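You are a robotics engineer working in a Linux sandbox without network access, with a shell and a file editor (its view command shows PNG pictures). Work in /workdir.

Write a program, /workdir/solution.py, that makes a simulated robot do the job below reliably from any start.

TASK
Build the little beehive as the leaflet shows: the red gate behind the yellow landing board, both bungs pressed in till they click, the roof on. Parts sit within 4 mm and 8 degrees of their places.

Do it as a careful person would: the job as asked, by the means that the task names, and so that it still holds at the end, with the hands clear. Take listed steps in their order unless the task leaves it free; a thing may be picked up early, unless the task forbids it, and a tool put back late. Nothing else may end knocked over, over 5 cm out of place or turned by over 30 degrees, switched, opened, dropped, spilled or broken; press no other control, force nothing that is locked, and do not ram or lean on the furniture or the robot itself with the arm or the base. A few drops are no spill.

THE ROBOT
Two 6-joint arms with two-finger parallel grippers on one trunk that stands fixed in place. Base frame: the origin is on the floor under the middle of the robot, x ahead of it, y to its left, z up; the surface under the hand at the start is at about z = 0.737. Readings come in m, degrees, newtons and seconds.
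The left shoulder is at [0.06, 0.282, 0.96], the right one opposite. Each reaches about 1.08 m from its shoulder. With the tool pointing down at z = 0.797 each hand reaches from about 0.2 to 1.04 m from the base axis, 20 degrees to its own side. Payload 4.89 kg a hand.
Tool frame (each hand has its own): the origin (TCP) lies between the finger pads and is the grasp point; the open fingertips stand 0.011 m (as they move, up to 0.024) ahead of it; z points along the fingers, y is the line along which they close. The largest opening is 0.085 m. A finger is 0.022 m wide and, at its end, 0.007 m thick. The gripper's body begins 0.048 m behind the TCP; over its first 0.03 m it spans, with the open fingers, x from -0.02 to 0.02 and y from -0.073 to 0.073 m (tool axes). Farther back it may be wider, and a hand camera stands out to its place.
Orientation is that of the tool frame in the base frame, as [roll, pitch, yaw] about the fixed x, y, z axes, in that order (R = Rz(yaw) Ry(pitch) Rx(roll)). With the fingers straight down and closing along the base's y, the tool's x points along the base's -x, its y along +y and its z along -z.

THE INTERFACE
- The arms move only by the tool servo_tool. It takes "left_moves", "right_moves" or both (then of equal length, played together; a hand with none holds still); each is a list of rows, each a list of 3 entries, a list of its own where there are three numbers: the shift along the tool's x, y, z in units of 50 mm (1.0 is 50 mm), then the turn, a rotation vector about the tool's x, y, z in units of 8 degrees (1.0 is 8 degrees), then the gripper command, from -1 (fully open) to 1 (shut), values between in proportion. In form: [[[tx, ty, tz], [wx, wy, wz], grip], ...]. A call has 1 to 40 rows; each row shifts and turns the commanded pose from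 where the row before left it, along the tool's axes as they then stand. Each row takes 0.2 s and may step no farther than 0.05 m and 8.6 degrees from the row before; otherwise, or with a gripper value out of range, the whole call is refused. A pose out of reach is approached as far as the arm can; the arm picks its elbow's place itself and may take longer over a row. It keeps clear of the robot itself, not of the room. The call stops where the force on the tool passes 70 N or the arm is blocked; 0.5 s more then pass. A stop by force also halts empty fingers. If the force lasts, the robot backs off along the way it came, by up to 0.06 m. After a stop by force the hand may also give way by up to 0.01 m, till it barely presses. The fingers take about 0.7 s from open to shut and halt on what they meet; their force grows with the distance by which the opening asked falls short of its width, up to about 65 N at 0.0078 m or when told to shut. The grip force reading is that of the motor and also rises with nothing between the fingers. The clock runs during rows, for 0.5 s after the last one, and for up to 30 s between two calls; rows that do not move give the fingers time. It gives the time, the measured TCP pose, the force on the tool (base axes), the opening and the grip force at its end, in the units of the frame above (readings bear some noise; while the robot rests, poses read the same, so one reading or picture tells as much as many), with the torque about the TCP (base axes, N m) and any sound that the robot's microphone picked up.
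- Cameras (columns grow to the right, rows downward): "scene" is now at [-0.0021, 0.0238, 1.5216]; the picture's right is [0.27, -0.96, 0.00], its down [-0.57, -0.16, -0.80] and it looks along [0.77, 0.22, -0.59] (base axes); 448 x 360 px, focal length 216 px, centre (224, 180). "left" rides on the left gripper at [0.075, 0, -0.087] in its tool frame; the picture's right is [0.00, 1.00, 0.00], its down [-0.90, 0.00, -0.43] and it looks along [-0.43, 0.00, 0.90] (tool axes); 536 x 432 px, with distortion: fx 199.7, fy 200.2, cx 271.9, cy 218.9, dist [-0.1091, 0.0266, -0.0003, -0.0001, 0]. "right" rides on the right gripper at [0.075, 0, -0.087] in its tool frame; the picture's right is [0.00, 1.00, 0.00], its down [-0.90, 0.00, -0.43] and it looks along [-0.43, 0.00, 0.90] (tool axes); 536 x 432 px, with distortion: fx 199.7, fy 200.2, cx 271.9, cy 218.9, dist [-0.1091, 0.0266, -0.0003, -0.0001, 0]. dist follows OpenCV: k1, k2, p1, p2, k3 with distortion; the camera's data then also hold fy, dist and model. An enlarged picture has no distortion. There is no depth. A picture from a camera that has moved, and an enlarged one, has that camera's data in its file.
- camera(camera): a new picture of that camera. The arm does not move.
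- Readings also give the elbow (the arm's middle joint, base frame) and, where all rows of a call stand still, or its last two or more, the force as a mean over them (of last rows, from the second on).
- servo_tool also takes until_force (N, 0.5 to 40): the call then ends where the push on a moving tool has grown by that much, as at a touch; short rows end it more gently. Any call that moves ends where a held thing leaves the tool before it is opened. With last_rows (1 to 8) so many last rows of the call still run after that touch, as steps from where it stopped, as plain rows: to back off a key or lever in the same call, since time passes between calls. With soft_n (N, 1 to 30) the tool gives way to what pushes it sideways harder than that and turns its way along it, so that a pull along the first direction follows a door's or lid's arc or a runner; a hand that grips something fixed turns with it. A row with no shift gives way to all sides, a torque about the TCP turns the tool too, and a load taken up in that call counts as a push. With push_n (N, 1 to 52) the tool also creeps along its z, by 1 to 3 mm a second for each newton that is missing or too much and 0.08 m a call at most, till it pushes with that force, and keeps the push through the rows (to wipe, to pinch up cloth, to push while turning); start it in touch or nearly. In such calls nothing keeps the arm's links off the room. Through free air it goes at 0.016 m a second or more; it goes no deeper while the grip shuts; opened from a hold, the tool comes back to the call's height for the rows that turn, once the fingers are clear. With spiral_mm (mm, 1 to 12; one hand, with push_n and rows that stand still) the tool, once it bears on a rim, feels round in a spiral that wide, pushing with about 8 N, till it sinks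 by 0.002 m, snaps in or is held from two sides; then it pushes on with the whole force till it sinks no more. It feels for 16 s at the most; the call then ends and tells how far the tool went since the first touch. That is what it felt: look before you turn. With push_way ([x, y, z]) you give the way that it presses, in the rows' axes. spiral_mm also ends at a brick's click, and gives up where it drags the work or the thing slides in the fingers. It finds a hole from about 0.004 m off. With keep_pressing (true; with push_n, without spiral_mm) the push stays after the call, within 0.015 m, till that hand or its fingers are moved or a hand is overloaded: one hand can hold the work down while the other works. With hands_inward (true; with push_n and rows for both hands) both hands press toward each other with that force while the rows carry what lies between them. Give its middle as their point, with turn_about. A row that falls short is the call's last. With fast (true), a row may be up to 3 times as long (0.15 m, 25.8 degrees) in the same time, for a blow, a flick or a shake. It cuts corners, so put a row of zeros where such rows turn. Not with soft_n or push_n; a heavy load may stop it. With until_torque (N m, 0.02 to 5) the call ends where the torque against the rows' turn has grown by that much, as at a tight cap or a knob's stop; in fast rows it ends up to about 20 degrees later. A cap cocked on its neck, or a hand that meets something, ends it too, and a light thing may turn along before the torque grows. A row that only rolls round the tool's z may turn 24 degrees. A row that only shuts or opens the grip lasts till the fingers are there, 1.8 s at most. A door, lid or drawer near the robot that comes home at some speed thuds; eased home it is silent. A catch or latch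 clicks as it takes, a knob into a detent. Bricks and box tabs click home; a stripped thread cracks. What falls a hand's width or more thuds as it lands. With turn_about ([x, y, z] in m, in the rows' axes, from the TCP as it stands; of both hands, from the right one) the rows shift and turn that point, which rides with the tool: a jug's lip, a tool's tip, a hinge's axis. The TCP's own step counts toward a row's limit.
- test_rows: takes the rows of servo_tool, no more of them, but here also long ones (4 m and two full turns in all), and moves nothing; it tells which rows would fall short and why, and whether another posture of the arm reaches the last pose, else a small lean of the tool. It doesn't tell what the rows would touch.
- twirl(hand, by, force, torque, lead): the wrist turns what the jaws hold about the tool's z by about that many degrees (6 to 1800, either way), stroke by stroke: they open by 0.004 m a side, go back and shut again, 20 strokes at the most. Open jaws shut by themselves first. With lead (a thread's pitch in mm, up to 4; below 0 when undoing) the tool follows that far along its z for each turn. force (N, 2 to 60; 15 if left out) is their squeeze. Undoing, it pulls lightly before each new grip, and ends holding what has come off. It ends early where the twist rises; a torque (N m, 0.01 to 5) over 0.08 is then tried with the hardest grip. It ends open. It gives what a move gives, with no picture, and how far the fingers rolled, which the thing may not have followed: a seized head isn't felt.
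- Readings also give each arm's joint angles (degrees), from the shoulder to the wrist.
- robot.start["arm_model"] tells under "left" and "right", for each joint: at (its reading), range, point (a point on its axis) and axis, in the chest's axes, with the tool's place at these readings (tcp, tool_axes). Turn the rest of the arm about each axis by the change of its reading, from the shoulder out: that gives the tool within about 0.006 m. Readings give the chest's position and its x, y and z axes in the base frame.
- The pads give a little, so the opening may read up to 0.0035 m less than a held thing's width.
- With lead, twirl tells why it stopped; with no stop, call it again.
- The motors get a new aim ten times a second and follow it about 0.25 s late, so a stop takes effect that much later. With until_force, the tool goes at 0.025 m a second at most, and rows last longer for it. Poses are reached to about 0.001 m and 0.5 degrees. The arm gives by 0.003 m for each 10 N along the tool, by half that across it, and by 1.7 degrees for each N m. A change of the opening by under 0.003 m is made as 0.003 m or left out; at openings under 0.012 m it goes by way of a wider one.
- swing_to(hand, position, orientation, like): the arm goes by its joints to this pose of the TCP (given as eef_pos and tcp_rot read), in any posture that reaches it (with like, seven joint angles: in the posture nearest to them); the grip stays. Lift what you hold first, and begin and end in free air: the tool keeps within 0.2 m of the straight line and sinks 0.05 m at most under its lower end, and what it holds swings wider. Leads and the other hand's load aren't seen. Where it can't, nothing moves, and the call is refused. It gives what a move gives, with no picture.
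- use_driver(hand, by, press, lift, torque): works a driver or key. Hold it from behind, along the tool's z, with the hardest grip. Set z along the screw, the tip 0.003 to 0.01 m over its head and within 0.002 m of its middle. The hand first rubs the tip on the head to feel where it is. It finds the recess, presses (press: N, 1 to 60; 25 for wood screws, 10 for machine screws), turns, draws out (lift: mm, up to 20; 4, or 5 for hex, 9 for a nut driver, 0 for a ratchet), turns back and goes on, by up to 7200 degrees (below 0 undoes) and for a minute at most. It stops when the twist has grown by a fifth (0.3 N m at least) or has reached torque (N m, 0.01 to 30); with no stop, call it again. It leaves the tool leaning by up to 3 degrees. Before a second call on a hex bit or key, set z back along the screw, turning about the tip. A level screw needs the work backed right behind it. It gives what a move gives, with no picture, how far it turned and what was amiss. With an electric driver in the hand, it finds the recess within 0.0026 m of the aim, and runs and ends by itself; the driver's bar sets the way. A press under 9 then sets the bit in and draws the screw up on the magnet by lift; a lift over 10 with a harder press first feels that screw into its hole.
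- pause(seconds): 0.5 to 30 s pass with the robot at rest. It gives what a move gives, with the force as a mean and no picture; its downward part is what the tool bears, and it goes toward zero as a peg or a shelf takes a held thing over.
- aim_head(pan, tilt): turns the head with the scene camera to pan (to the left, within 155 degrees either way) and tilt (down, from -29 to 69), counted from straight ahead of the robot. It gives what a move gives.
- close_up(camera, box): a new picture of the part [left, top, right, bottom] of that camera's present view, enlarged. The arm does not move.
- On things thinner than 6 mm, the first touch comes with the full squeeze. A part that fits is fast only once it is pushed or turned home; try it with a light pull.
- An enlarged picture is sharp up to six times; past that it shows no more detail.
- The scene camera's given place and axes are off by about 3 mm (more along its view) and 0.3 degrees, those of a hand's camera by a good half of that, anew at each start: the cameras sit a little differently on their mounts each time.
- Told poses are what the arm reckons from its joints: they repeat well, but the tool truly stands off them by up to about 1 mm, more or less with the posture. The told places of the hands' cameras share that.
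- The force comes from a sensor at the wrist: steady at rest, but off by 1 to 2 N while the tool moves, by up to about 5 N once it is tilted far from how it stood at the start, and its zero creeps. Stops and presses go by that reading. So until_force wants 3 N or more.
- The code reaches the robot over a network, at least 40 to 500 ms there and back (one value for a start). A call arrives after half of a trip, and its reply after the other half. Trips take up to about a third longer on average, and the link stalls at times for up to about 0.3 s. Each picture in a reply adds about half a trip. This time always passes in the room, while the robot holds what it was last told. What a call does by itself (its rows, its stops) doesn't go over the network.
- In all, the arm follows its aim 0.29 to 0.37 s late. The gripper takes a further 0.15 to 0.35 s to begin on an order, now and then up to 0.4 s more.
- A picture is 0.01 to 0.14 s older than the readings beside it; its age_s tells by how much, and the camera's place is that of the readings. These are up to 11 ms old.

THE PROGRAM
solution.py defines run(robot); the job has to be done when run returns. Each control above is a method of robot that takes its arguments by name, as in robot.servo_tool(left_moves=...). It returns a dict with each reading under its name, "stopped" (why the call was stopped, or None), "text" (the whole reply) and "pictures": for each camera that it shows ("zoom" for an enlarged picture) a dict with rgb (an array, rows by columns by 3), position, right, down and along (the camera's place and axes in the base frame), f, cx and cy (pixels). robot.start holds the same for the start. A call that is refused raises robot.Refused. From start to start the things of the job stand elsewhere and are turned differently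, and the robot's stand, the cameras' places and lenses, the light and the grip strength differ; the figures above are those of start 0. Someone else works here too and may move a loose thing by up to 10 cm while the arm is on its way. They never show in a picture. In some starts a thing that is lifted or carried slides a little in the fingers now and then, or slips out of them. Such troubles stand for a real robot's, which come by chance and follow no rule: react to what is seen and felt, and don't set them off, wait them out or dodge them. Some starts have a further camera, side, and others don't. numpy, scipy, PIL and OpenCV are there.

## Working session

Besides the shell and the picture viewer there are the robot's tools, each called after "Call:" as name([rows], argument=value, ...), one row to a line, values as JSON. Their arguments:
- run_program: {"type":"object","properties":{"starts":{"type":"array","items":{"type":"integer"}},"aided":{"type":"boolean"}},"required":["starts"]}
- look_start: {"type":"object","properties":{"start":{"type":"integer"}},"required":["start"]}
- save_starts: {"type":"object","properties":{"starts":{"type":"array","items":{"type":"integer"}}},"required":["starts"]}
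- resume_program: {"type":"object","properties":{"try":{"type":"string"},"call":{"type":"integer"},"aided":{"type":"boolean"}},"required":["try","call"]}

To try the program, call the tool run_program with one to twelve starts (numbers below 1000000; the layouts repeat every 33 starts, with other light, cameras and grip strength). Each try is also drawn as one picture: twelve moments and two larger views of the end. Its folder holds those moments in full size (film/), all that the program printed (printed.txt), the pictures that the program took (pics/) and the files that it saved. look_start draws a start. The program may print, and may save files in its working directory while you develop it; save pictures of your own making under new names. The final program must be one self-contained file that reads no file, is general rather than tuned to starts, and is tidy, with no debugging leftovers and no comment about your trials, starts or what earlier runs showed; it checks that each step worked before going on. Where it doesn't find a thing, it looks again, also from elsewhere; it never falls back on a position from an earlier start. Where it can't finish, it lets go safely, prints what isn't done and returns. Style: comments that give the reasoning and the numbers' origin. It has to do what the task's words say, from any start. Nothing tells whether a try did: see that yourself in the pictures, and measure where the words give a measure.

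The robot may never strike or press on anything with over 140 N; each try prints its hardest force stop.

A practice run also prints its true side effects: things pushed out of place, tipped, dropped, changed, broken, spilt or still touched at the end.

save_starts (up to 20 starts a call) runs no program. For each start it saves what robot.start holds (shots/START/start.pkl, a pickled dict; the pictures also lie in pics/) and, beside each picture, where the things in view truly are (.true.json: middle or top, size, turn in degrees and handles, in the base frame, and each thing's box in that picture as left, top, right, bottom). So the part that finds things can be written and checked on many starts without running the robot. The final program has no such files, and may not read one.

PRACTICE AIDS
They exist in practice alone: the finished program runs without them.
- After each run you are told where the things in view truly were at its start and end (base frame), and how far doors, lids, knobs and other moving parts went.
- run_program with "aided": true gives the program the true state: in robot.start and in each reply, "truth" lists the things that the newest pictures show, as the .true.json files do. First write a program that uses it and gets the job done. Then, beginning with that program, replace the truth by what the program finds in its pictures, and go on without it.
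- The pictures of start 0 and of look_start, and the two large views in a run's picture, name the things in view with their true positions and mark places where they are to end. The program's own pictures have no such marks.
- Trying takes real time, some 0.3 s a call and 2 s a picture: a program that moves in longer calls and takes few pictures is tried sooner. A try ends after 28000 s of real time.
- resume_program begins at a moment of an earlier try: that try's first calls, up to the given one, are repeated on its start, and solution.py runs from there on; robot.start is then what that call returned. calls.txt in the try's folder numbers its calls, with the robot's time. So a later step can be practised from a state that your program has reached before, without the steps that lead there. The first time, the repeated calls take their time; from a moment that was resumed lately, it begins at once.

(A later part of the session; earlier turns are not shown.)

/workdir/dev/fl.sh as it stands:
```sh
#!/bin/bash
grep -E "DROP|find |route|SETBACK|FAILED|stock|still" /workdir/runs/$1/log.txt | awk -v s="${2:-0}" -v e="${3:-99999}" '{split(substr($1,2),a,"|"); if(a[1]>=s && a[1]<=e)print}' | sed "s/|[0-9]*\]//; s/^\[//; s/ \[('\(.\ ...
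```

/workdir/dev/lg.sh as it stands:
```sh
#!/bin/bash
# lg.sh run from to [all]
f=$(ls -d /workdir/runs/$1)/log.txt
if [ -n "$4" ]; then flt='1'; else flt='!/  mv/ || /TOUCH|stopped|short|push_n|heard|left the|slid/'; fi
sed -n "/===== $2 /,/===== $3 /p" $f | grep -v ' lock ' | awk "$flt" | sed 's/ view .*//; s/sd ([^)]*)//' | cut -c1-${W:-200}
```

Call:
run_program(starts=[85,75,83,71,67,69,40,43,45,46,47,48])

```text
start 85: the program ran to its end; ended at 1011 s after 489 calls; force stops 0; side effects: none; picture: runs/016_start85/film.png
truly, at the start (base frame, m): hive floor middle [0.753, 0.283, 0.817], turned -79.0 degrees; end wall middle [0.687, 0.006, 0.811], turned -85.0 degrees; end wall middle [0.7, -0.129, 0.811], turned -85.0 degrees; plain long wall middle [0.649, -0.066, 0.811], turned -85.0 degrees; numbered long wall middle [0.6, -0.07, 0.811], turned -85.0 degrees; entrance gate middle [0.557, 0.196, 0.771], turned 36.0 degrees; wax frame middle [0.792, 0.078, 0.823], turned -50.0 degrees; wax frame middle [0.813, 0.052, 0.823], turned -50.0 degrees; wax frame middle [0.835, 0.026, 0.823], turned -50.0 degrees; wax frame middle [0.857, 0.0, 0.823], turned -50.0 degrees; wax frame middle [0.879, -0.026, 0.823], turned -50.0 degrees; queen excluder middle [0.899, -0.051, 0.817], turned -50.0 degrees; syrup feeder middle [0.925, -0.082, 0.823], turned -50.0 degrees; crown board middle [0.575, 0.557, 0.758], turned -79.0 degrees; hive roof middle [0.777, 0.619, 0.787], turned -84.0 degrees; cork bung middle [0.578, 0.368, 0.756], turned 25.0 degrees
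truly, at the end (base frame, m): hive floor middle [0.752, 0.284, 0.817], turned -79.0 degrees; end wall middle [0.746, 0.398, 0.822], turned -169.0 degrees; end wall middle [0.789, 0.175, 0.822], turned -169.0 degrees; plain long wall middle [0.827, 0.299, 0.821], turned -79.0 degrees; numbered long wall middle [0.703, 0.275, 0.821], turned -79.0 degrees; entrance gate middle [0.682, 0.311, 0.809], turned -79.0 degrees; wax frame middle [0.752, 0.373, 0.829], turned 101.0 degrees; wax frame middle [0.755, 0.342, 0.829], turned -79.0 degrees; wax frame middle [0.761, 0.312, 0.829], turned -79.0 degrees; wax frame middle [0.767, 0.281, 0.829], turned -79.0 degrees; wax frame middle [0.774, 0.252, 0.829], turned 101.0 degrees; queen excluder middle [0.777, 0.23, 0.823], turned -79.0 degrees; syrup feeder middle [0.781, 0.208, 0.829], turned -79.0 degrees; crown board middle [0.766, 0.287, 0.891], turned -79.0 degrees; hive roof middle [0.767, 0.287, 0.911], turned -79.0 degrees; cork bung middle [0.78, 0.213, 0.89], turned -53.0 degrees
Setback: the gate cannot be taken as planned
Setback: the frame slipped out of the fingers
The hive is built.

start 75: the program ran to its end; ended at 1076 s after 535 calls; force stops 0; side effects: none; picture: runs/016_start75/film.png
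truly, at the start (base frame, m): hive floor middle [0.895, 0.16, 0.804], turned 86.0 degrees; end wall middle [0.719, -0.077, 0.799], turned -86.0 degrees; end wall middle [0.728, -0.213, 0.799], turned -86.0 degrees; plain long wall middle [0.679, -0.148, 0.799], turned -86.0 degrees; numbered long wall middle [0.63, -0.151, 0.799], turned -86.0 degrees; entrance gate middle [0.742, 0.114, 0.786], turned -112.0 degrees; wax frame middle [0.899, -0.019, 0.81], turned -99.0 degrees; wax frame middle [0.893, -0.052, 0.81], turned -99.0 degrees; wax frame middle [0.888, -0.086, 0.81], turned -99.0 degrees; wax frame middle [0.882, -0.12, 0.81], turned -99.0 degrees; wax frame middle [0.877, -0.153, 0.81], turned -99.0 degrees; queen excluder middle [0.871, -0.185, 0.804], turned -99.0 degrees; syrup feeder middle [0.865, -0.224, 0.81], turned -99.0 degrees; crown board middle [0.697, 0.522, 0.745], turned -97.0 degrees; hive roof middle [0.905, 0.479, 0.775], turned -93.0 degrees; cork bung middle [0.622, 0.275, 0.743], turned -105.0 degrees
truly, at the end (base frame, m): hive floor middle [0.891, 0.159, 0.804], turned 85.0 degrees; end wall middle [0.867, 0.047, 0.809], turned -5.0 degrees; end wall middle [0.886, 0.274, 0.809], turned -5.0 degrees; plain long wall middle [0.816, 0.164, 0.809], turned 85.0 degrees; numbered long wall middle [0.941, 0.154, 0.809], turned 85.0 degrees; wax frame middle [0.872, 0.103, 0.816], turned -95.0 degrees; wax frame middle [0.875, 0.134, 0.816], turned -95.0 degrees; wax frame middle [0.877, 0.165, 0.816], turned -95.0 degrees; wax frame middle [0.88, 0.196, 0.816], turned -95.0 degrees; queen excluder middle [0.88, 0.217, 0.81], turned -94.0 degrees; syrup feeder middle [0.883, 0.24, 0.816], turned -95.0 degrees; crown board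 middle [0.876, 0.16, 0.879], turned -95.0 degrees; hive roof middle [0.877, 0.16, 0.898], turned -95.0 degrees; cork bung middle [0.869, 0.085, 0.878], turned 8.0 degrees; cork bung middle [0.882, 0.235, 0.878], turned -30.0 degrees
Setback: the excluder slipped out of the fingers
Setback: the excluder does not sit right
Setback: no arm can bring the excluder to its place
Setback: no arm can bring the excluder to its place
Setback: the feeder does not go in
The hive is built.

start 83: the program ran to its end; ended at 730 s after 418 calls; force stops 0; side effects: none; picture: runs/016_start83/film.png
truly, at the start (base frame, m): hive floor middle [0.86, 0.069, 0.821], turned -12.0 degrees; end wall middle [0.721, -0.212, 0.815], turned -95.0 degrees; end wall middle [0.708, -0.348, 0.815], turned -95.0 degrees; plain long wall middle [0.67, -0.276, 0.815], turned -95.0 degrees; numbered long wall middle [0.621, -0.271, 0.815], turned -95.0 degrees; entrance gate middle [0.647, -0.034, 0.802], turned -99.0 degrees; wax frame middle [0.837, -0.167, 0.827], turned -77.0 degrees; wax frame middle [0.845, -0.2, 0.827], turned -77.0 degrees; wax frame middle [0.853, -0.233, 0.827], turned -77.0 degrees; wax frame middle [0.861, -0.266, 0.827], turned -77.0 degrees; wax frame middle [0.869, -0.299, 0.827], turned -77.0 degrees; queen excluder middle [0.876, -0.33, 0.821], turned -77.0 degrees; syrup feeder middle [0.885, -0.369, 0.827], turned -77.0 degrees; crown board middle [0.699, 0.379, 0.762], turned -95.0 degrees; hive roof middle [0.923, 0.348, 0.791], turned -96.0 degrees; cork bung middle [0.689, 0.153, 0.76], turned -153.0 degrees
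truly, at the end (base frame, m): hive floor middle [0.845, 0.073, 0.821], turned -29.0 degrees; end wall middle [0.752, 0.141, 0.825], turned -119.0 degrees; end wall middle [0.952, 0.031, 0.825], turned -119.0 degrees; plain long wall middle [0.881, 0.139, 0.825], turned -29.0 degrees; numbered long wall middle [0.82, 0.029, 0.825], turned -29.0 degrees; entrance gate middle [0.779, 0.037, 0.812], turned -29.0 degrees; wax frame middle [0.775, 0.128, 0.833], turned -29.0 degrees; wax frame middle [0.802, 0.112, 0.833], turned -29.0 degrees; wax frame middle [0.829, 0.098, 0.833], turned -29.0 degrees; wax frame middle [0.856, 0.083, 0.833], turned -29.0 degrees; wax frame middle [0.883, 0.067, 0.833], turned -29.0 degrees; queen excluder middle [0.902, 0.058, 0.827], turned -29.0 degrees; syrup feeder middle [0.922, 0.046, 0.833], turned -29.0 degrees; crown board middle [0.851, 0.086, 0.895], turned 151.0 degrees; hive roof middle [0.853, 0.086, 0.914], turned -29.0 degrees; cork bung middle [0.917, 0.05, 0.894], turned -179.0 degrees
The hive is built.

start 71: the program ran to its end; ended at 715 s after 399 calls; force stops 0; side effects: none; picture: runs/016_start71/film.png
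truly, at the start (base frame, m): hive floor middle [0.906, 0.151, 0.802], turned -96.0 degrees; end wall middle [0.73, -0.062, 0.797], turned -85.0 degrees; end wall middle [0.742, -0.198, 0.797], turned -85.0 degrees; plain long wall middle [0.691, -0.134, 0.797], turned -85.0 degrees; numbered long wall middle [0.643, -0.139, 0.797], turned -85.0 degrees; entrance gate middle [0.667, 0.071, 0.784], turned -105.0 degrees; wax frame middle [0.889, -0.064, 0.808], turned -81.0 degrees; wax frame middle [0.894, -0.098, 0.808], turned -81.0 degrees; wax frame middle [0.9, -0.131, 0.808], turned -81.0 degrees; wax frame middle [0.905, -0.165, 0.808], turned -81.0 degrees; wax frame middle [0.911, -0.199, 0.808], turned -81.0 degrees; queen excluder middle [0.916, -0.23, 0.802], turned -81.0 degrees; syrup feeder middle [0.923, -0.27, 0.808], turned -81.0 degrees; crown board middle [0.71, 0.418, 0.743], turned -90.0 degrees; hive roof middle [0.907, 0.473, 0.773], turned -89.0 degrees; cork bung middle [0.76, 0.185, 0.741], turned -97.0 degrees
truly, at the end (base frame, m): hive floor middle [0.894, 0.148, 0.802], turned -79.0 degrees; end wall middle [0.888, 0.263, 0.807], turned -169.0 degrees; end wall middle [0.929, 0.038, 0.807], turned 11.0 degrees; plain long wall middle [0.968, 0.163, 0.807], turned -79.0 degrees; numbered long wall middle [0.844, 0.14, 0.807], turned -79.0 degrees; entrance gate middle [0.824, 0.176, 0.794], turned -79.0 degrees; wax frame middle [0.904, 0.177, 0.814], turned -79.0 degrees; wax frame middle [0.908, 0.146, 0.814], turned -79.0 degrees; wax frame middle [0.915, 0.115, 0.814], turned -79.0 degrees; queen excluder middle [0.918, 0.095, 0.808], turned -79.0 degrees; syrup feeder middle [0.922, 0.071, 0.814], turned -79.0 degrees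; crown board middle [0.908, 0.151, 0.877], turned -79.0 degrees; hive roof middle [0.91, 0.15, 0.896], turned -79.0 degrees; cork bung middle [0.922, 0.077, 0.876], turned -116.0 degrees; cork bung middle [0.894, 0.225, 0.876], turned -92.0 degrees
The hive is built.

start 67: the program ran to its end; ended at 730 s after 410 calls; force stops 0; side effects: none; picture: runs/016_start67/film.png
truly, at the start (base frame, m): hive floor middle [0.796, 0.231, 0.801], turned -4.0 degrees; end wall middle [0.658, -0.049, 0.796], turned -82.0 degrees; end wall middle [0.677, -0.184, 0.796], turned -82.0 degrees; plain long wall middle [0.623, -0.122, 0.796], turned -82.0 degrees; numbered long wall middle [0.574, -0.129, 0.796], turned -82.0 degrees; entrance gate middle [0.646, 0.067, 0.783], turned -74.0 degrees; wax frame middle [0.823, 0.032, 0.807], turned -85.0 degrees; wax frame middle [0.826, -0.002, 0.807], turned -85.0 degrees; wax frame middle [0.829, -0.035, 0.807], turned -85.0 degrees; wax frame middle [0.831, -0.069, 0.807], turned -85.0 degrees; wax frame middle [0.834, -0.103, 0.807], turned -85.0 degrees; queen excluder middle [0.837, -0.135, 0.801], turned -85.0 degrees; syrup feeder middle [0.84, -0.175, 0.807], turned -85.0 degrees; crown board middle [0.625, 0.549, 0.742], turned -89.0 degrees; hive roof middle [0.822, 0.544, 0.772], turned -86.0 degrees; cork bung middle [0.615, 0.386, 0.74], turned -98.0 degrees
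truly, at the end (base frame, m): hive floor middle [0.795, 0.232, 0.801], turned -4.0 degrees; end wall middle [0.682, 0.254, 0.806], turned -94.0 degrees; end wall middle [0.91, 0.24, 0.806], turned -94.0 degrees; plain long wall middle [0.799, 0.307, 0.806], turned -4.0 degrees; numbered long wall middle [0.791, 0.182, 0.806], turned -4.0 degrees; entrance gate middle [0.751, 0.171, 0.793], turned -4.0 degrees; wax frame middle [0.708, 0.252, 0.813], turned -4.0 degrees; wax frame middle [0.739, 0.25, 0.813], turned -4.0 degrees; wax frame middle [0.77, 0.248, 0.813], turned -3.0 degrees; wax frame middle [0.801, 0.246, 0.813], turned -4.0 degrees; wax frame middle [0.832, 0.245, 0.813], turned -4.0 degrees; queen excluder middle [0.853, 0.242, 0.807], turned -4.0 degrees; syrup feeder middle [0.876, 0.243, 0.813], turned 176.0 degrees; crown board middle [0.796, 0.246, 0.875], turned 176.0 degrees; hive roof middle [0.796, 0.247, 0.895], turned -3.0 degrees; cork bung middle [0.721, 0.251, 0.874], turned 15.0 degrees
Setback: the bung is not where it was
The hive is built.

start 69: the program ran to its end; ended at 791 s after 407 calls; force stops 0; side effects: none; picture: runs/016_start69/film.png
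truly, at the start (base frame, m): hive floor middle [0.782, 0.125, 0.821], turned -94.0 degrees; end wall middle [0.633, -0.114, 0.815], turned -102.0 degrees; end wall middle [0.605, -0.247, 0.815], turned -102.0 degrees; plain long wall middle [0.575, -0.172, 0.815], turned -102.0 degrees; numbered long wall middle [0.527, -0.162, 0.815], turned -102.0 degrees; entrance gate middle [0.571, 0.104, 0.756], turned -127.0 degrees; wax frame middle [0.782, -0.102, 0.827], turned -66.0 degrees; wax frame middle [0.796, -0.133, 0.827], turned -66.0 degrees; wax frame middle [0.809, -0.164, 0.827], turned -66.0 degrees; wax frame middle [0.823, -0.196, 0.827], turned -66.0 degrees; wax frame middle [0.837, -0.227, 0.827], turned -66.0 degrees; queen excluder middle [0.849, -0.256, 0.821], turned -66.0 degrees; syrup feeder middle [0.865, -0.293, 0.827], turned -66.0 degrees; crown board middle [0.662, 0.457, 0.762], turned -96.0 degrees; hive roof middle [0.861, 0.423, 0.791], turned -97.0 degrees; cork bung middle [0.67, 0.267, 0.76], turned -96.0 degrees
truly, at the end (base frame, m): hive floor middle [0.782, 0.126, 0.821], turned -95.0 degrees; end wall middle [0.807, 0.238, 0.825], turned 175.0 degrees; end wall middle [0.788, 0.011, 0.825], turned -4.0 degrees; plain long wall middle [0.858, 0.121, 0.825], turned -95.0 degrees; numbered long wall middle [0.732, 0.131, 0.825], turned -94.0 degrees; entrance gate middle [0.723, 0.172, 0.812], turned -94.0 degrees; wax frame middle [0.805, 0.213, 0.833], turned -95.0 degrees; wax frame middle [0.8, 0.182, 0.833], turned -95.0 degrees; wax frame middle [0.798, 0.151, 0.833], turned -94.0 degrees; wax frame middle [0.796, 0.12, 0.833], turned -95.0 degrees; wax frame middle [0.793, 0.089, 0.833], turned -95.0 degrees;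 queen excluder middle [0.792, 0.068, 0.827], turned -94.0 degrees; syrup feeder middle [0.791, 0.044, 0.833], turned -94.0 degrees; crown board middle [0.798, 0.125, 0.895], turned 86.0 degrees; hive roof middle [0.798, 0.125, 0.914], turned 86.0 degrees; cork bung middle [0.792, 0.05, 0.894], turned -8.0 degrees
The hive is built.

start 40: the program ran to its end; ended at 823 s after 402 calls; force stops 0; side effects: none; picture: runs/016_start40/film.png
truly, at the start (base frame, m): hive floor middle [0.758, 0.138, 0.814], turned -102.0 degrees; end wall middle [0.632, -0.103, 0.808], turned -108.0 degrees; end wall middle [0.59, -0.232, 0.808], turned -108.0 degrees; plain long wall middle [0.568, -0.153, 0.808], turned -108.0 degrees; numbered long wall middle [0.522, -0.138, 0.808], turned -108.0 degrees; entrance gate middle [0.587, 0.19, 0.746], turned -23.0 degrees; wax frame middle [0.753, -0.075, 0.82], turned -74.0 degrees; wax frame middle [0.762, -0.108, 0.82], turned -74.0 degrees; wax frame middle [0.771, -0.14, 0.82], turned -74.0 degrees; wax frame middle [0.781, -0.173, 0.82], turned -74.0 degrees; wax frame middle [0.79, -0.206, 0.82], turned -74.0 degrees; queen excluder middle [0.799, -0.236, 0.814], turned -74.0 degrees; syrup feeder middle [0.81, -0.275, 0.82], turned -74.0 degrees; crown board middle [0.583, 0.453, 0.755], turned -95.0 degrees; hive roof middle [0.779, 0.456, 0.784], turned -91.0 degrees; cork bung middle [0.5, 0.192, 0.753], turned 12.0 degrees
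truly, at the end (base frame, m): hive floor middle [0.758, 0.138, 0.814], turned -102.0 degrees; end wall middle [0.796, 0.247, 0.818], turned 168.0 degrees; end wall middle [0.751, 0.024, 0.818], turned 168.0 degrees; plain long wall middle [0.833, 0.124, 0.818], turned -102.0 degrees; numbered long wall middle [0.709, 0.149, 0.818], turned -102.0 degrees; entrance gate middle [0.705, 0.191, 0.806], turned -102.0 degrees; wax frame middle [0.79, 0.222, 0.826], turned -102.0 degrees; wax frame middle [0.785, 0.191, 0.826], turned -102.0 degrees; wax frame middle [0.778, 0.161, 0.826], turned -102.0 degrees; wax frame middle [0.771, 0.13, 0.826], turned -102.0 degrees; wax frame middle [0.764, 0.101, 0.826], turned -102.0 degrees; queen excluder middle [0.763, 0.08, 0.82], turned -102.0 degrees; syrup feeder middle [0.755, 0.057, 0.826], turned -102.0 degrees; crown board middle [0.774, 0.136, 0.888], turned 78.0 degrees; hive roof middle [0.774, 0.135, 0.907], turned -101.0 degrees; cork bung middle [0.789, 0.209, 0.887], turned -139.0 degrees
The hive is built.

start 43: the program ran to its end; ended at 802 s after 443 calls; force stops 0; side effects: none; picture: runs/016_start43/film.png
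truly, at the start (base frame, m): hive floor middle [0.821, 0.138, 0.803], turned 89.0 degrees; end wall middle [0.702, -0.132, 0.798], turned -104.0 degrees; end wall middle [0.669, -0.264, 0.798], turned -104.0 degrees; plain long wall middle [0.642, -0.187, 0.798], turned -104.0 degrees; numbered long wall middle [0.594, -0.175, 0.798], turned -104.0 degrees; entrance gate middle [0.64, 0.062, 0.785], turned -62.0 degrees; wax frame middle [0.892, -0.101, 0.809], turned -104.0 degrees; wax frame middle [0.884, -0.134, 0.809], turned -104.0 degrees; wax frame middle [0.875, -0.167, 0.809], turned -104.0 degrees; wax frame middle [0.867, -0.2, 0.809], turned -104.0 degrees; wax frame middle [0.858, -0.233, 0.809], turned -104.0 degrees; queen excluder middle [0.85, -0.264, 0.803], turned -104.0 degrees; syrup feeder middle [0.84, -0.302, 0.809], turned -104.0 degrees; crown board middle [0.716, 0.449, 0.744], turned 78.0 degrees; hive roof middle [0.925, 0.428, 0.774], turned -93.0 degrees; cork bung middle [0.68, 0.234, 0.742], turned 60.0 degrees
truly, at the end (base frame, m): hive floor middle [0.819, 0.138, 0.803], turned 88.0 degrees; end wall middle [0.802, 0.024, 0.808], turned 178.0 degrees; end wall middle [0.807, 0.252, 0.808], turned -2.0 degrees; plain long wall middle [0.742, 0.139, 0.808], turned 88.0 degrees; numbered long wall middle [0.868, 0.135, 0.808], turned 88.0 degrees; entrance gate middle [0.88, 0.096, 0.795], turned 88.0 degrees; wax frame middle [0.801, 0.082, 0.815], turned -92.0 degrees; wax frame middle [0.801, 0.113, 0.815], turned -92.0 degrees; wax frame middle [0.804, 0.143, 0.815], turned -92.0 degrees; wax frame middle [0.805, 0.174, 0.815], turned -91.0 degrees; queen excluder middle [0.806, 0.195, 0.809], turned -92.0 degrees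; syrup feeder middle [0.805, 0.218, 0.815], turned -92.0 degrees; crown board middle [0.804, 0.139, 0.877], turned 89.0 degrees; hive roof middle [0.805, 0.139, 0.897], turned 88.0 degrees; cork bung middle [0.806, 0.213, 0.877], turned -86.0 degrees; cork bung middle [0.802, 0.064, 0.876], turned 96.0 degrees
Setback: the feeder does not sit right
The hive is built.

start 45: the program ran to its end; ended at 757 s after 376 calls; force stops 0; side effects: none; picture: runs/016_start45/film.png
truly, at the start (base frame, m): hive floor middle [0.844, 0.152, 0.805], turned -93.0 degrees; end wall middle [0.713, -0.118, 0.8], turned -102.0 degrees; end wall middle [0.685, -0.251, 0.8], turned -102.0 degrees; plain long wall middle [0.655, -0.175, 0.8], turned -102.0 degrees; numbered long wall middle [0.607, -0.165, 0.8], turned -102.0 degrees; entrance gate middle [0.623, 0.089, 0.787], turned -126.0 degrees; wax frame middle [0.881, -0.047, 0.811], turned -110.0 degrees; wax frame middle [0.87, -0.079, 0.811], turned -110.0 degrees; wax frame middle [0.858, -0.111, 0.811], turned -110.0 degrees; wax frame middle [0.846, -0.143, 0.811], turned -110.0 degrees; wax frame middle [0.835, -0.175, 0.811], turned -110.0 degrees; queen excluder middle [0.824, -0.205, 0.805], turned -110.0 degrees; syrup feeder middle [0.81, -0.242, 0.811], turned -110.0 degrees; crown board middle [0.711, 0.518, 0.746], turned -90.0 degrees; hive roof middle [0.925, 0.449, 0.776], turned -92.0 degrees; cork bung middle [0.656, 0.266, 0.744], turned -152.0 degrees
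truly, at the end (base frame, m): hive floor middle [0.844, 0.153, 0.805], turned -93.0 degrees; end wall middle [0.865, 0.266, 0.81], turned 177.0 degrees; end wall middle [0.852, 0.038, 0.81], turned 177.0 degrees; plain long wall middle [0.92, 0.15, 0.81], turned -93.0 degrees; numbered long wall middle [0.794, 0.156, 0.81], turned -93.0 degrees; entrance gate middle [0.783, 0.197, 0.797], turned -93.0 degrees; wax frame middle [0.858, 0.148, 0.817], turned -93.0 degrees; wax frame middle [0.858, 0.116, 0.817], turned -93.0 degrees; queen excluder middle [0.855, 0.096, 0.811], turned -93.0 degrees; syrup feeder middle [0.855, 0.072, 0.817], turned -93.0 degrees; crown board middle [0.859, 0.152, 0.88], turned 87.0 degrees; hive roof middle [0.859, 0.152, 0.899], turned 88.0 degrees; cork bung middle [0.856, 0.077, 0.879], turned 102.0 degrees; cork bung middle [0.863, 0.227, 0.879], turned 8.0 degrees
The hive is built.

start 46: the program ran to its end; ended at 825 s after 393 calls; force stops 0; side effects: none; picture: runs/016_start46/film.png
truly, at the start (base frame, m): hive floor middle [0.76, 0.085, 0.81], turned 95.0 degrees; end wall middle [0.577, -0.096, 0.804], turned -96.0 degrees; end wall middle [0.563, -0.232, 0.804], turned -96.0 degrees; plain long wall middle [0.525, -0.159, 0.804], turned -96.0 degrees; numbered long wall middle [0.476, -0.154, 0.804], turned -96.0 degrees; entrance gate middle [0.527, 0.028, 0.791], turned -115.0 degrees; wax frame middle [0.729, -0.131, 0.816], turned -64.0 degrees; wax frame middle [0.744, -0.161, 0.816], turned -64.0 degrees; wax frame middle [0.759, -0.192, 0.816], turned -64.0 degrees; wax frame middle [0.774, -0.222, 0.816], turned -64.0 degrees; wax frame middle [0.789, -0.253, 0.816],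 turned -64.0 degrees; queen excluder middle [0.803, -0.282, 0.81], turned -64.0 degrees; syrup feeder middle [0.821, -0.318, 0.816], turned -64.0 degrees; crown board middle [0.61, 0.473, 0.751], turned 74.0 degrees; hive roof middle [0.816, 0.402, 0.78], turned -94.0 degrees; cork bung middle [0.605, 0.201, 0.749], turned 146.0 degrees
truly, at the end (base frame, m): hive floor middle [0.76, 0.084, 0.81], turned 95.0 degrees; end wall middle [0.756, -0.03, 0.814], turned 6.0 degrees; end wall middle [0.734, 0.196, 0.814], turned -175.0 degrees; plain long wall middle [0.685, 0.076, 0.814], turned 95.0 degrees; numbered long wall middle [0.81, 0.088, 0.814], turned 95.0 degrees; entrance gate middle [0.827, 0.049, 0.802], turned 95.0 degrees; wax frame middle [0.752, -0.005, 0.822], turned -85.0 degrees; wax frame middle [0.751, 0.026, 0.822], turned -85.0 degrees; wax frame middle [0.747, 0.057, 0.822], turned -85.0 degrees; wax frame middle [0.744, 0.088, 0.822], turned 96.0 degrees; wax frame middle [0.741, 0.119, 0.822], turned 95.0 degrees; queen excluder middle [0.738, 0.139, 0.816], turned 96.0 degrees; syrup feeder middle [0.737, 0.162, 0.822], turned -85.0 degrees; crown board middle [0.745, 0.084, 0.884], turned -85.0 degrees; hive roof middle [0.746, 0.083, 0.903], turned 96.0 degrees; cork bung middle [0.752, 0.009, 0.883], turned -48.0 degrees
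Setback: the roof slipped out of the fingers
The hive is built.

start 47: the program ran to its end; ended at 924 s after 455 calls; force stops 0; side effects: none; picture: runs/016_start47/film.png
truly, at the start (base frame, m): hive floor middle [0.884, 0.149, 0.809], turned -67.0 degrees; end wall middle [0.755, -0.07, 0.804], turned -85.0 degrees; end wall middle [0.768, -0.205, 0.804], turned -85.0 degrees; plain long wall middle [0.717, -0.142, 0.804], turned -85.0 degrees; numbered long wall middle [0.668, -0.147, 0.804], turned -85.0 degrees; entrance gate middle [0.718, 0.112, 0.742], turned -82.0 degrees; wax frame middle [0.88, -0.062, 0.815], turned -64.0 degrees; wax frame middle [0.895, -0.092, 0.815], turned -64.0 degrees; wax frame middle [0.91, -0.123, 0.815], turned -64.0 degrees; wax frame middle [0.925, -0.154, 0.815], turned -64.0 degrees; wax frame middle [0.939, -0.184, 0.815], turned -64.0 degrees; queen excluder middle [0.953, -0.213, 0.809], turned -64.0 degrees; syrup feeder middle [0.97, -0.249, 0.815], turned -64.0 degrees; crown board middle [0.698, 0.474, 0.75], turned -74.0 degrees; hive roof middle [0.907, 0.487, 0.78], turned -83.0 degrees; cork bung middle [0.633, 0.213, 0.748], turned -102.0 degrees
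truly, at the end (base frame, m): hive floor middle [0.946, 0.176, 0.809], turned -69.0 degrees; end wall middle [0.918, 0.287, 0.814], turned 21.0 degrees; end wall middle [1.001, 0.076, 0.814], turned 21.0 degrees; plain long wall middle [1.017, 0.205, 0.814], turned -69.0 degrees; numbered long wall middle [0.899, 0.159, 0.814], turned -69.0 degrees; entrance gate middle [0.872, 0.191, 0.801], turned -69.0 degrees; wax frame middle [0.928, 0.264, 0.821], turned -69.0 degrees; wax frame middle [0.939, 0.235, 0.821], turned -69.0 degrees; wax frame middle [0.951, 0.206, 0.821], turned -69.0 degrees; wax frame middle [0.962, 0.178, 0.821], turned -69.0 degrees; wax frame middle [0.974, 0.149, 0.821], turned -69.0 degrees; queen excluder middle [0.98, 0.129, 0.815], turned -69.0 degrees; syrup feeder middle [0.988, 0.107, 0.821], turned -69.0 degrees; crown board middle [0.959, 0.182, 0.884], turned 111.0 degrees; hive roof middle [0.961, 0.182, 0.903], turned -69.0 degrees; cork bung middle [0.932, 0.252, 0.883], turned 26.0 degrees
Setback: the hive floor is not where it was
The hive is built.

start 48: the program ran to its end; ended at 796 s after 399 calls; force stops 0; side effects: none; picture: runs/016_start48/film.png
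truly, at the start (base frame, m): hive floor middle [0.869, 0.107, 0.805], turned -5.0 degrees; end wall middle [0.674, -0.068, 0.8], turned -83.0 degrees; end wall middle [0.69, -0.204, 0.8], turned -83.0 degrees; plain long wall middle [0.637, -0.141, 0.8], turned -83.0 degrees; numbered long wall middle [0.589, -0.147, 0.8], turned -83.0 degrees; entrance gate middle [0.676, 0.059, 0.787], turned -71.0 degrees; wax frame middle [0.942, -0.069, 0.811], turned -116.0 degrees; wax frame middle [0.927, -0.099, 0.811], turned -116.0 degrees; wax frame middle [0.912, -0.13, 0.811], turned -116.0 degrees; wax frame middle [0.897, -0.16, 0.811], turned -116.0 degrees; wax frame middle [0.882, -0.191, 0.811], turned -116.0 degrees; queen excluder middle [0.868, -0.219, 0.805], turned -116.0 degrees; syrup feeder middle [0.85, -0.255, 0.811], turned -116.0 degrees; crown board middle [0.743, 0.438, 0.746], turned 88.0 degrees; hive roof middle [0.94, 0.422, 0.776], turned -94.0 degrees; cork bung middle [0.713, 0.208, 0.744], turned -105.0 degrees
truly, at the end (base frame, m): hive floor middle [0.874, 0.107, 0.805], turned 22.0 degrees; end wall middle [0.763, 0.079, 0.81], turned -68.0 degrees; end wall middle [0.975, 0.163, 0.81], turned -68.0 degrees; plain long wall middle [0.846, 0.177, 0.81], turned 22.0 degrees; numbered long wall middle [0.892, 0.06, 0.81], turned 21.0 degrees; entrance gate middle [0.86, 0.033, 0.797], turned 21.0 degrees; wax frame middle [0.787, 0.089, 0.817], turned -159.0 degrees; wax frame middle [0.902, 0.135, 0.817], turned -158.0 degrees; queen excluder middle [0.922, 0.141, 0.811], turned -158.0 degrees; syrup feeder middle [0.943, 0.15, 0.817], turned -159.0 degrees; crown board middle [0.868, 0.121, 0.88], turned 22.0 degrees; hive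 roof middle [0.869, 0.122, 0.899], turned -158.0 degrees; cork bung middle [0.799, 0.094, 0.879], turned -162.0 degrees; cork bung middle [0.938, 0.149, 0.879], turned -89.0 degrees
The hive is built.
```

```bash
cd /workdir && ls runs/016_start75 | head -8 | tr '\n' ' '; ls runs/016_start75/*.txt; for s in 85 75 43 67 46 47; do echo "== $s"; dev/fl.sh 016_start$s 30 | sed 's/[0-9.]* route [a-z ]* [0-9.]* [lr]*\];//g'; done
```

```text
calls.txt film film.png log.txt pics printed.txt s001.pkl s002.pkl runs/016_start75/calls.txt
runs/016_start75/log.txt
runs/016_start75/printed.txt
== 85
44 find wall rack True 0.81 None [648.02 -66.11 758.39] [-0. 0. 1.];44 find frame rack True 0.56 None [860.83 -5.59 807.41] [-0. 0. 1.];44 find roof True 0.85 None [776.5 617.71 787.93] [-0. 0. 1.];44 find hive floor True 0.83 None [754.42 283.19 817.47] [-0. 0. 1.];44 find crown board True 0.86 None [575.31 557.37 758.39] [ 0. -0. 1.];44 find leaflet True 0.89 None [994.57 600.9 877.4 ] [-0. 0. 1.];44 find gate False 0.87 fallen None [557.65 195.7 771.11] [-0.94 -0.35 0.06];44 find gate's stand False 0.25 None [582.04 173.68 764.41] [0. 0. 1.];44 find bung True 0.87 None [545.38 279.84 756.41] [0. 0. 1.];44 find bung True 0.78 None [577.35 367.87 756.41] [ 0. -0. 1.];44 snap 4 stock;68 find gate True 0.94 fallen None [556.6 195.82 771.91] [-0. 0.72 0.7 ];68 find gate's stand True 0.86 None [583.42 173.98 764.4 ] [-0. -0. 1.];68 snap 5 stock;285 ! gate cannot be taken as planned;291 snap 24 stock;611 find frame False 0.62 fallen None [1179.31 -337.09 789.47] [-0.87 0.49 0.09];611 snap 49 stock;626 find frame True 0.82 fallen None [815. 52.59 884.66] [ 0.13 -0.67 0.73];626 snap 50 stock;
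== 75
38 find wall rack True 0.8 None [ 677.97 -148.55 746.19] [-0. 0. 1.];38 find frame rack True 0.75 None [ 880.69 -125.63 795.23] [-0. 0. 1.];38 find roof True 0.88 None [903.46 478.61 775.74] [ 0. -0. 1.];38 find hive floor True 0.73 None [893.93 160.05 805.19] [0. 0. 1.];38 find crown board True 0.86 None [696.45 522.2 746.2 ] [ 0. -0. 1.];38 find leaflet True 0.87 None [1148.98 394.06 865.23] [-0. 0. 1.];38 find gate's stand True 0.74 None [748. 110.27 752.21] [ 0. -0. 1.];38 find bung True 0.96 None [620.25 274.7 744.19] [ 0. -0. 1.];38 find bung True 0.91 None [655.96 172.36 744.2 ] [-0. -0. 1.];38 snap 4 stock;555 find excluder False 0.81 fallen frame rack [ 871.29 -188.44 806.22] [0.01 0. 1. ];555 snap 49 stock;565 find excluder True 0.8 fallen frame rack [ 869.97 -185.83 809.67] [-0.01 -0.06 1. ];565 snap 50 stock;625 ! excluder does not sit right;636 snap 55 stock;641 SETBACK no arm can bring the excluder to its place;648 snap 57 stock;653 SETBACK no arm can bring the excluder to its place;661 snap 59 stock;778 ! feeder does not go in;783 snap 68 stock;
== 43
36 find wall rack True 0.85 None [ 641.37 -186.95 745.19] [-0. 0. 1.];36 find frame rack True 0.77 None [ 865.17 -205.72 794.17] [-0. -0. 1.];36 find roof True 0.7 None [923.32 430.39 774.66] [-0. 0. 1.];36 find hive floor True 0.81 None [820.77 138.7 804.14] [0. 0. 1.];36 find crown board True 0.85 None [715.9 449.67 745.15] [0. 0. 1.];36 find leaflet True 0.86 None [1127.02 270.39 864.19] [-0. 0. 1.];36 find gate's stand True 0.69 None [648.26 66.5 751.16] [-0. 0. 1.];36 find bung True 0.93 None [627. 152.32 743.15] [ 0. -0. 1.];36 find bung True 0.91 None [678. 234.24 743.15] [0. 0. 1.];36 snap 4 stock;569 ! feeder does not sit right;574 snap 55 stock;
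== 67
35 find wall rack True 0.89 None [ 622.92 -122.21 743.57] [0. 0. 1.];35 find frame rack True 0.73 None [832.32 -75.58 792.51] [ 0. -0. 1.];35 find roof True 0.84 None [820.72 544.12 773.12] [ 0. -0. 1.];35 find hive floor True 0.77 None [796.17 231.87 802.59] [-0. -0. 1.];35 find crown board True 0.79 None [624.07 549.67 743.57] [-0. -0. 1.];35 find leaflet True 0.88 None [1052. 467.48 862.6 ] [-0. 0. 1.];35 find gate's stand True 0.78 None [654.57 69.68 749.55] [-0. 0. 1.];35 find bung True 0.94 None [613.85 386.6 741.58] [-0. 0. 1.];35 find bung True 0.95 None [600.46 273.82 741.57] [-0. -0. 1.];35 snap 4 stock;616 ! bung is not where it was;620 find bung True 1.0 None [561.38 210.59 741.56] [-0. -0. 1.];620 snap 66 stock;
== 46
40 find wall rack True 0.87 None [ 524.31 -159.11 751.02] [ 0. -0. 1.];40 find frame rack True 0.71 None [ 776.5 -227.88 800.01] [ 0. -0. 1.];40 find roof True 0.84 None [814.24 400.33 780.51] [ 0. -0. 1.];40 find hive floor True 0.79 None [758.87 84.9 810.01] [-0. -0. 1.];40 find crown board True 0.81 None [609.25 472.6 750.98] [-0. 0. 1.];40 find leaflet True 0.92 None [1018.44 261.28 870.02] [-0. -0. 1.];40 find gate's stand True 0.74 None [534.58 24.91 757. ] [ 0. -0. 1.];40 find bung True 0.98 None [602.81 201.43 748.99] [ 0. -0. 1.];40 find bung True 1.0 None [538.76 117.97 748.98] [-0. 0. 1.];40 snap 4 stock;743 find roof False 0.83 fallen None [814.66 401.57 780.51] [-0. 0. 1.];743 snap 68 stock;755 find roof True 0.72 fallen None [817.07 401.29 780.3 ] [0. 0. 1.];755 snap 69 stock;
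== 47
42 find wall rack True 0.84 None [ 717.28 -142.63 750.94] [-0. 0. 1.];42 find frame rack True 0.56 None [ 927.74 -159.8 799.93] [-0. -0. 1.];42 find roof True 0.87 None [906.8 486.86 780.46] [ 0. -0. 1.];42 find hive floor True 0.81 None [883.87 148.22 809.91] [ 0. -0. 1.];42 find crown board True 0.96 None [697.73 474.98 750.94] [ 0. -0. 1.];42 find leaflet True 0.91 None [1123.19 379.3 869.97] [-0. 0. 1.];42 find gate False 0.85 fallen None [704.53 109.75 757.31] [-0.02 0.96 0.26];42 find gate's stand True 1.0 None [696.75 54.41 756.92] [0. 0. 1.];42 find bung True 0.98 None [631.63 213.22 748.93] [0. 0. 1.];42 find bung True 0.95 None [699.61 174.15 748.94] [-0. 0. 1.];42 snap 4 stock;70 find gate True 0.94 fallen None [717.78 111.6 743.18] [0. 0.97 0.25];70 snap 5 stock;109 ! hive floor is not where it was;109 find hive floor True 0.81 None [946.85 175.12 809.94] [0. 0. 1.];109 snap 8 stock;
```

View /workdir/runs/016_start75/film.png

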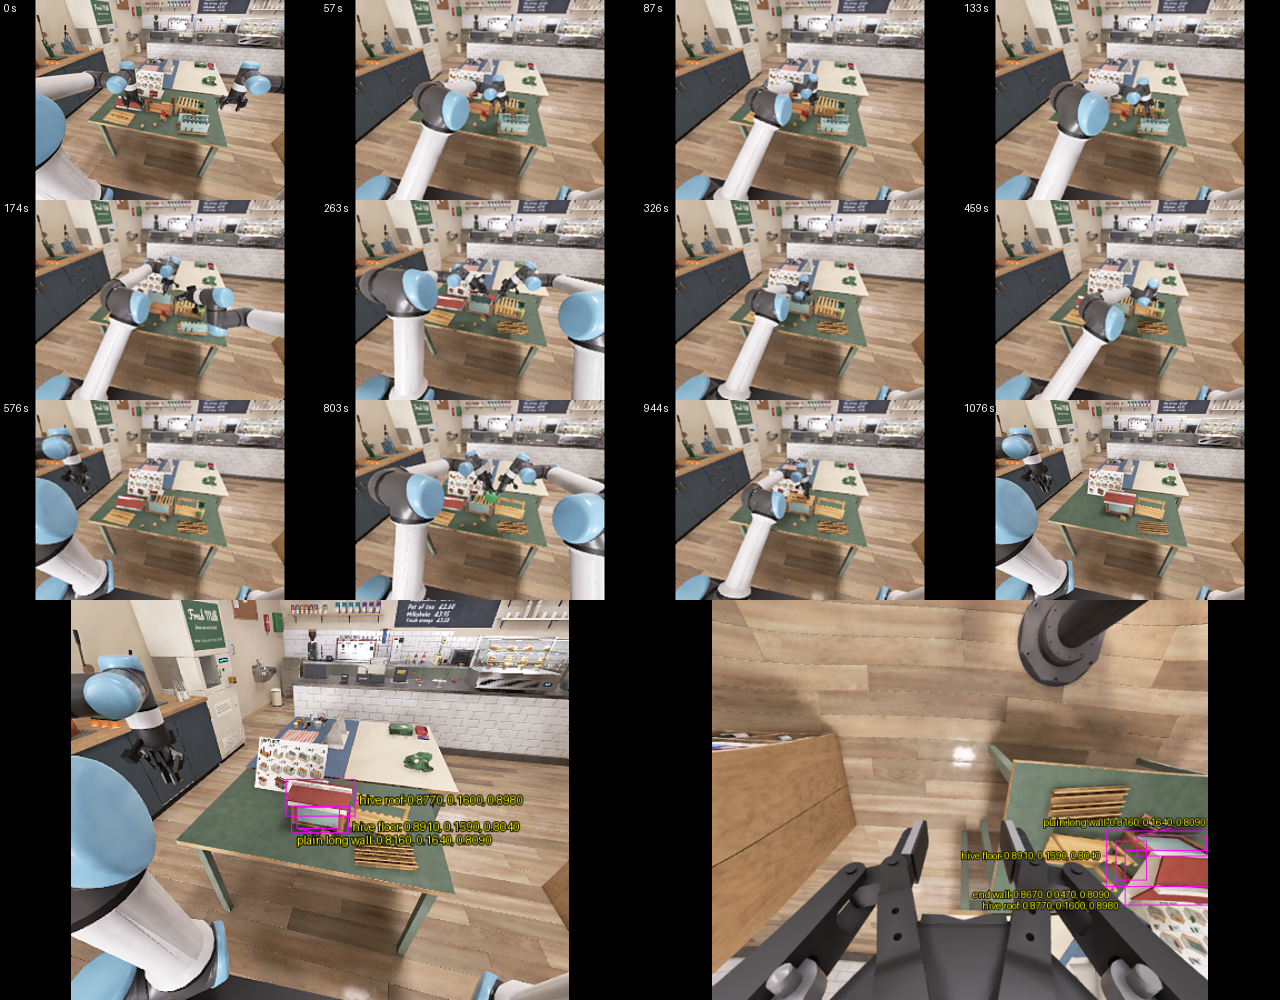

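```bash
cd /workdir && W=170 dev/lg.sh 016_start75 566 800 | cut -c1-170 | head -90; echo; W=170 dev/lg.sh 016_start43 535 600 | head -30
```

```text
(no output)
```

```bash
cd /workdir && cat dev/lg.sh; sed -n 1,60p dev/debug.py | cut -c1-260
```

```text
#!/bin/bash
# lg.sh run from to [all]
f=$(ls -d /workdir/runs/$1)/log.txt
if [ -n "$4" ]; then flt='1'; else flt='!/  mv/ || /TOUCH|stopped|short|push_n|heard|left the|slid/'; fi
sed -n "/===== $2 /,/===== $3 /p" $f | grep -v ' lock ' | awk "$flt" | sed 's/ view .*//; s/sd ([^)]*)//' | cut -c1-${W:-200}
import time as _time, pickle as _pickle
np.set_printoptions(precision=2,suppress=True,linewidth=200)
_LOG=[None,0,0,_time.process_time(),0.0]
def note(*a):
    if _LOG[0] is None:_LOG[0]=open('log.txt','w')
    print(f'[{_LOG[4]:.0f}|{_time.process_time()-_LOG[3]:.0f}]',*a,file=_LOG[0]);_LOG[0].flush()
def six(s): return '('+' '.join(f'{v*1000:.1f}' for v in s[:3])+' | '+' '.join(f'{v:.2f}' for v in np.degrees(s[3:]))+')'
def describe(G): return 'tcp '+' '.join(f'{v*1000:.0f}' for v in G[:3,3])+' z '+' '.join(f'{v:.1f}' for v in G[:3,2])+' x '+' '.join(f'{v:.0f}' for v in G[:3,0])
def moved(arm,poses,n,options,r):
    _LOG[4]=r['t']
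    extra=[l for l in r['text'].split('\n') if l and not l.startswith(('t:','left_','right_','chest','head','stops so','left joints','right joints'))]
    err=six(step_between(poses[-1],arm.pose,arm.pose[:3,3])) if len(poses) else ''
    note('  mv',arm.side[0],n,{k:v for k,v in options.items() if k!='push_way'} or '',(arm.pose[:3,3]*1000).round(1),err,'F',arm.force,'w',round(arm.opening*1000,1),(r['stopped'] or '').replace('the force on the tool changed by as much as was asked','TOUCH')[:
def _draw(view,things):
    im=np.ascontiguousarray(view.rgb[:,:,::-1].astype(np.uint8))
    for o in outlines(things,[view],()):
        m,tr=o.match(0.0007)
        for p,n,b,t in zip(o.pixels,o.normals,o.border,tr):
            if b:
                d=np.array([n[1],-n[0]])*1.5
                cv2.line(im,tuple(((p-d)*16).astype(int).tolist()),tuple(((p+d)*16).astype(int).tolist()),(0,255,0) if t>0.25 else (255,0,255),1,cv2.LINE_AA,4)
    return im
def snap(name,views,things):
    _LOG[1]+=1
    D=dict(views=[dict(rgb=cv2.imencode('.png',v.rgb.astype(np.uint8))[1],f=v.f,cx=v.centre[0]+.5,cy=v.centre[1]+.5,pose=v.pose,told=v.told,doubt=v.doubt,arms=getattr(v,'arms',None),own=getattr(v,'own',None)) for v in views],
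      things=[(t.name,t.pose,getattr(t.carrier,'name',getattr(t.carrier,'side',None)),getattr(t,'before',None)) for t in things])
    _pickle.dump(D,open(f's{_LOG[1]:03d}.pkl','wb'))
    note('snap',_LOG[1],name)
    return _LOG[1]
def studied(room,arms,part,base,views,shares,cov):
    P=part.pose;foot=apply(P,(0,0,part.shape.low[2]))
    J=np.zeros((6,len(cov)))
    def jac(piv):
        A=np.eye(6);r=foot-piv;A[:3,3:]=-np.array([[0,-r[2],r[1]],[r[2],0,-r[0]],[-r[1],r[0],0]]);return A
    J[:,:6]=jac(part.middle)
    if base:J[:,6:12]=-jac(base.middle)
    R=np.kron(np.eye(2),P[:3,:3].T);sd=np.sqrt(np.diag(R@J@cov@J.T@R.T))
    o=[]
    for a,v in zip(arms,views):
        if a.held is part:o+=['dhold',six(step_between(a.hold,inverse(v.pose@inverse(a.camera.mount))@P,np.zeros(3)))]
    if not o:o=['dpart',six(step_between(part.before,P,part.middle))]
    if base:o+=['dbase',six(step_between(base.before,base.pose,base.middle))]
    snap(' '.join(['study',part.name,str(np.array(shares)),'sd',six(sd),*o,'view',six(step_between(views[0].told,views[0].pose,views[0].eye))]),views,room.known())
```

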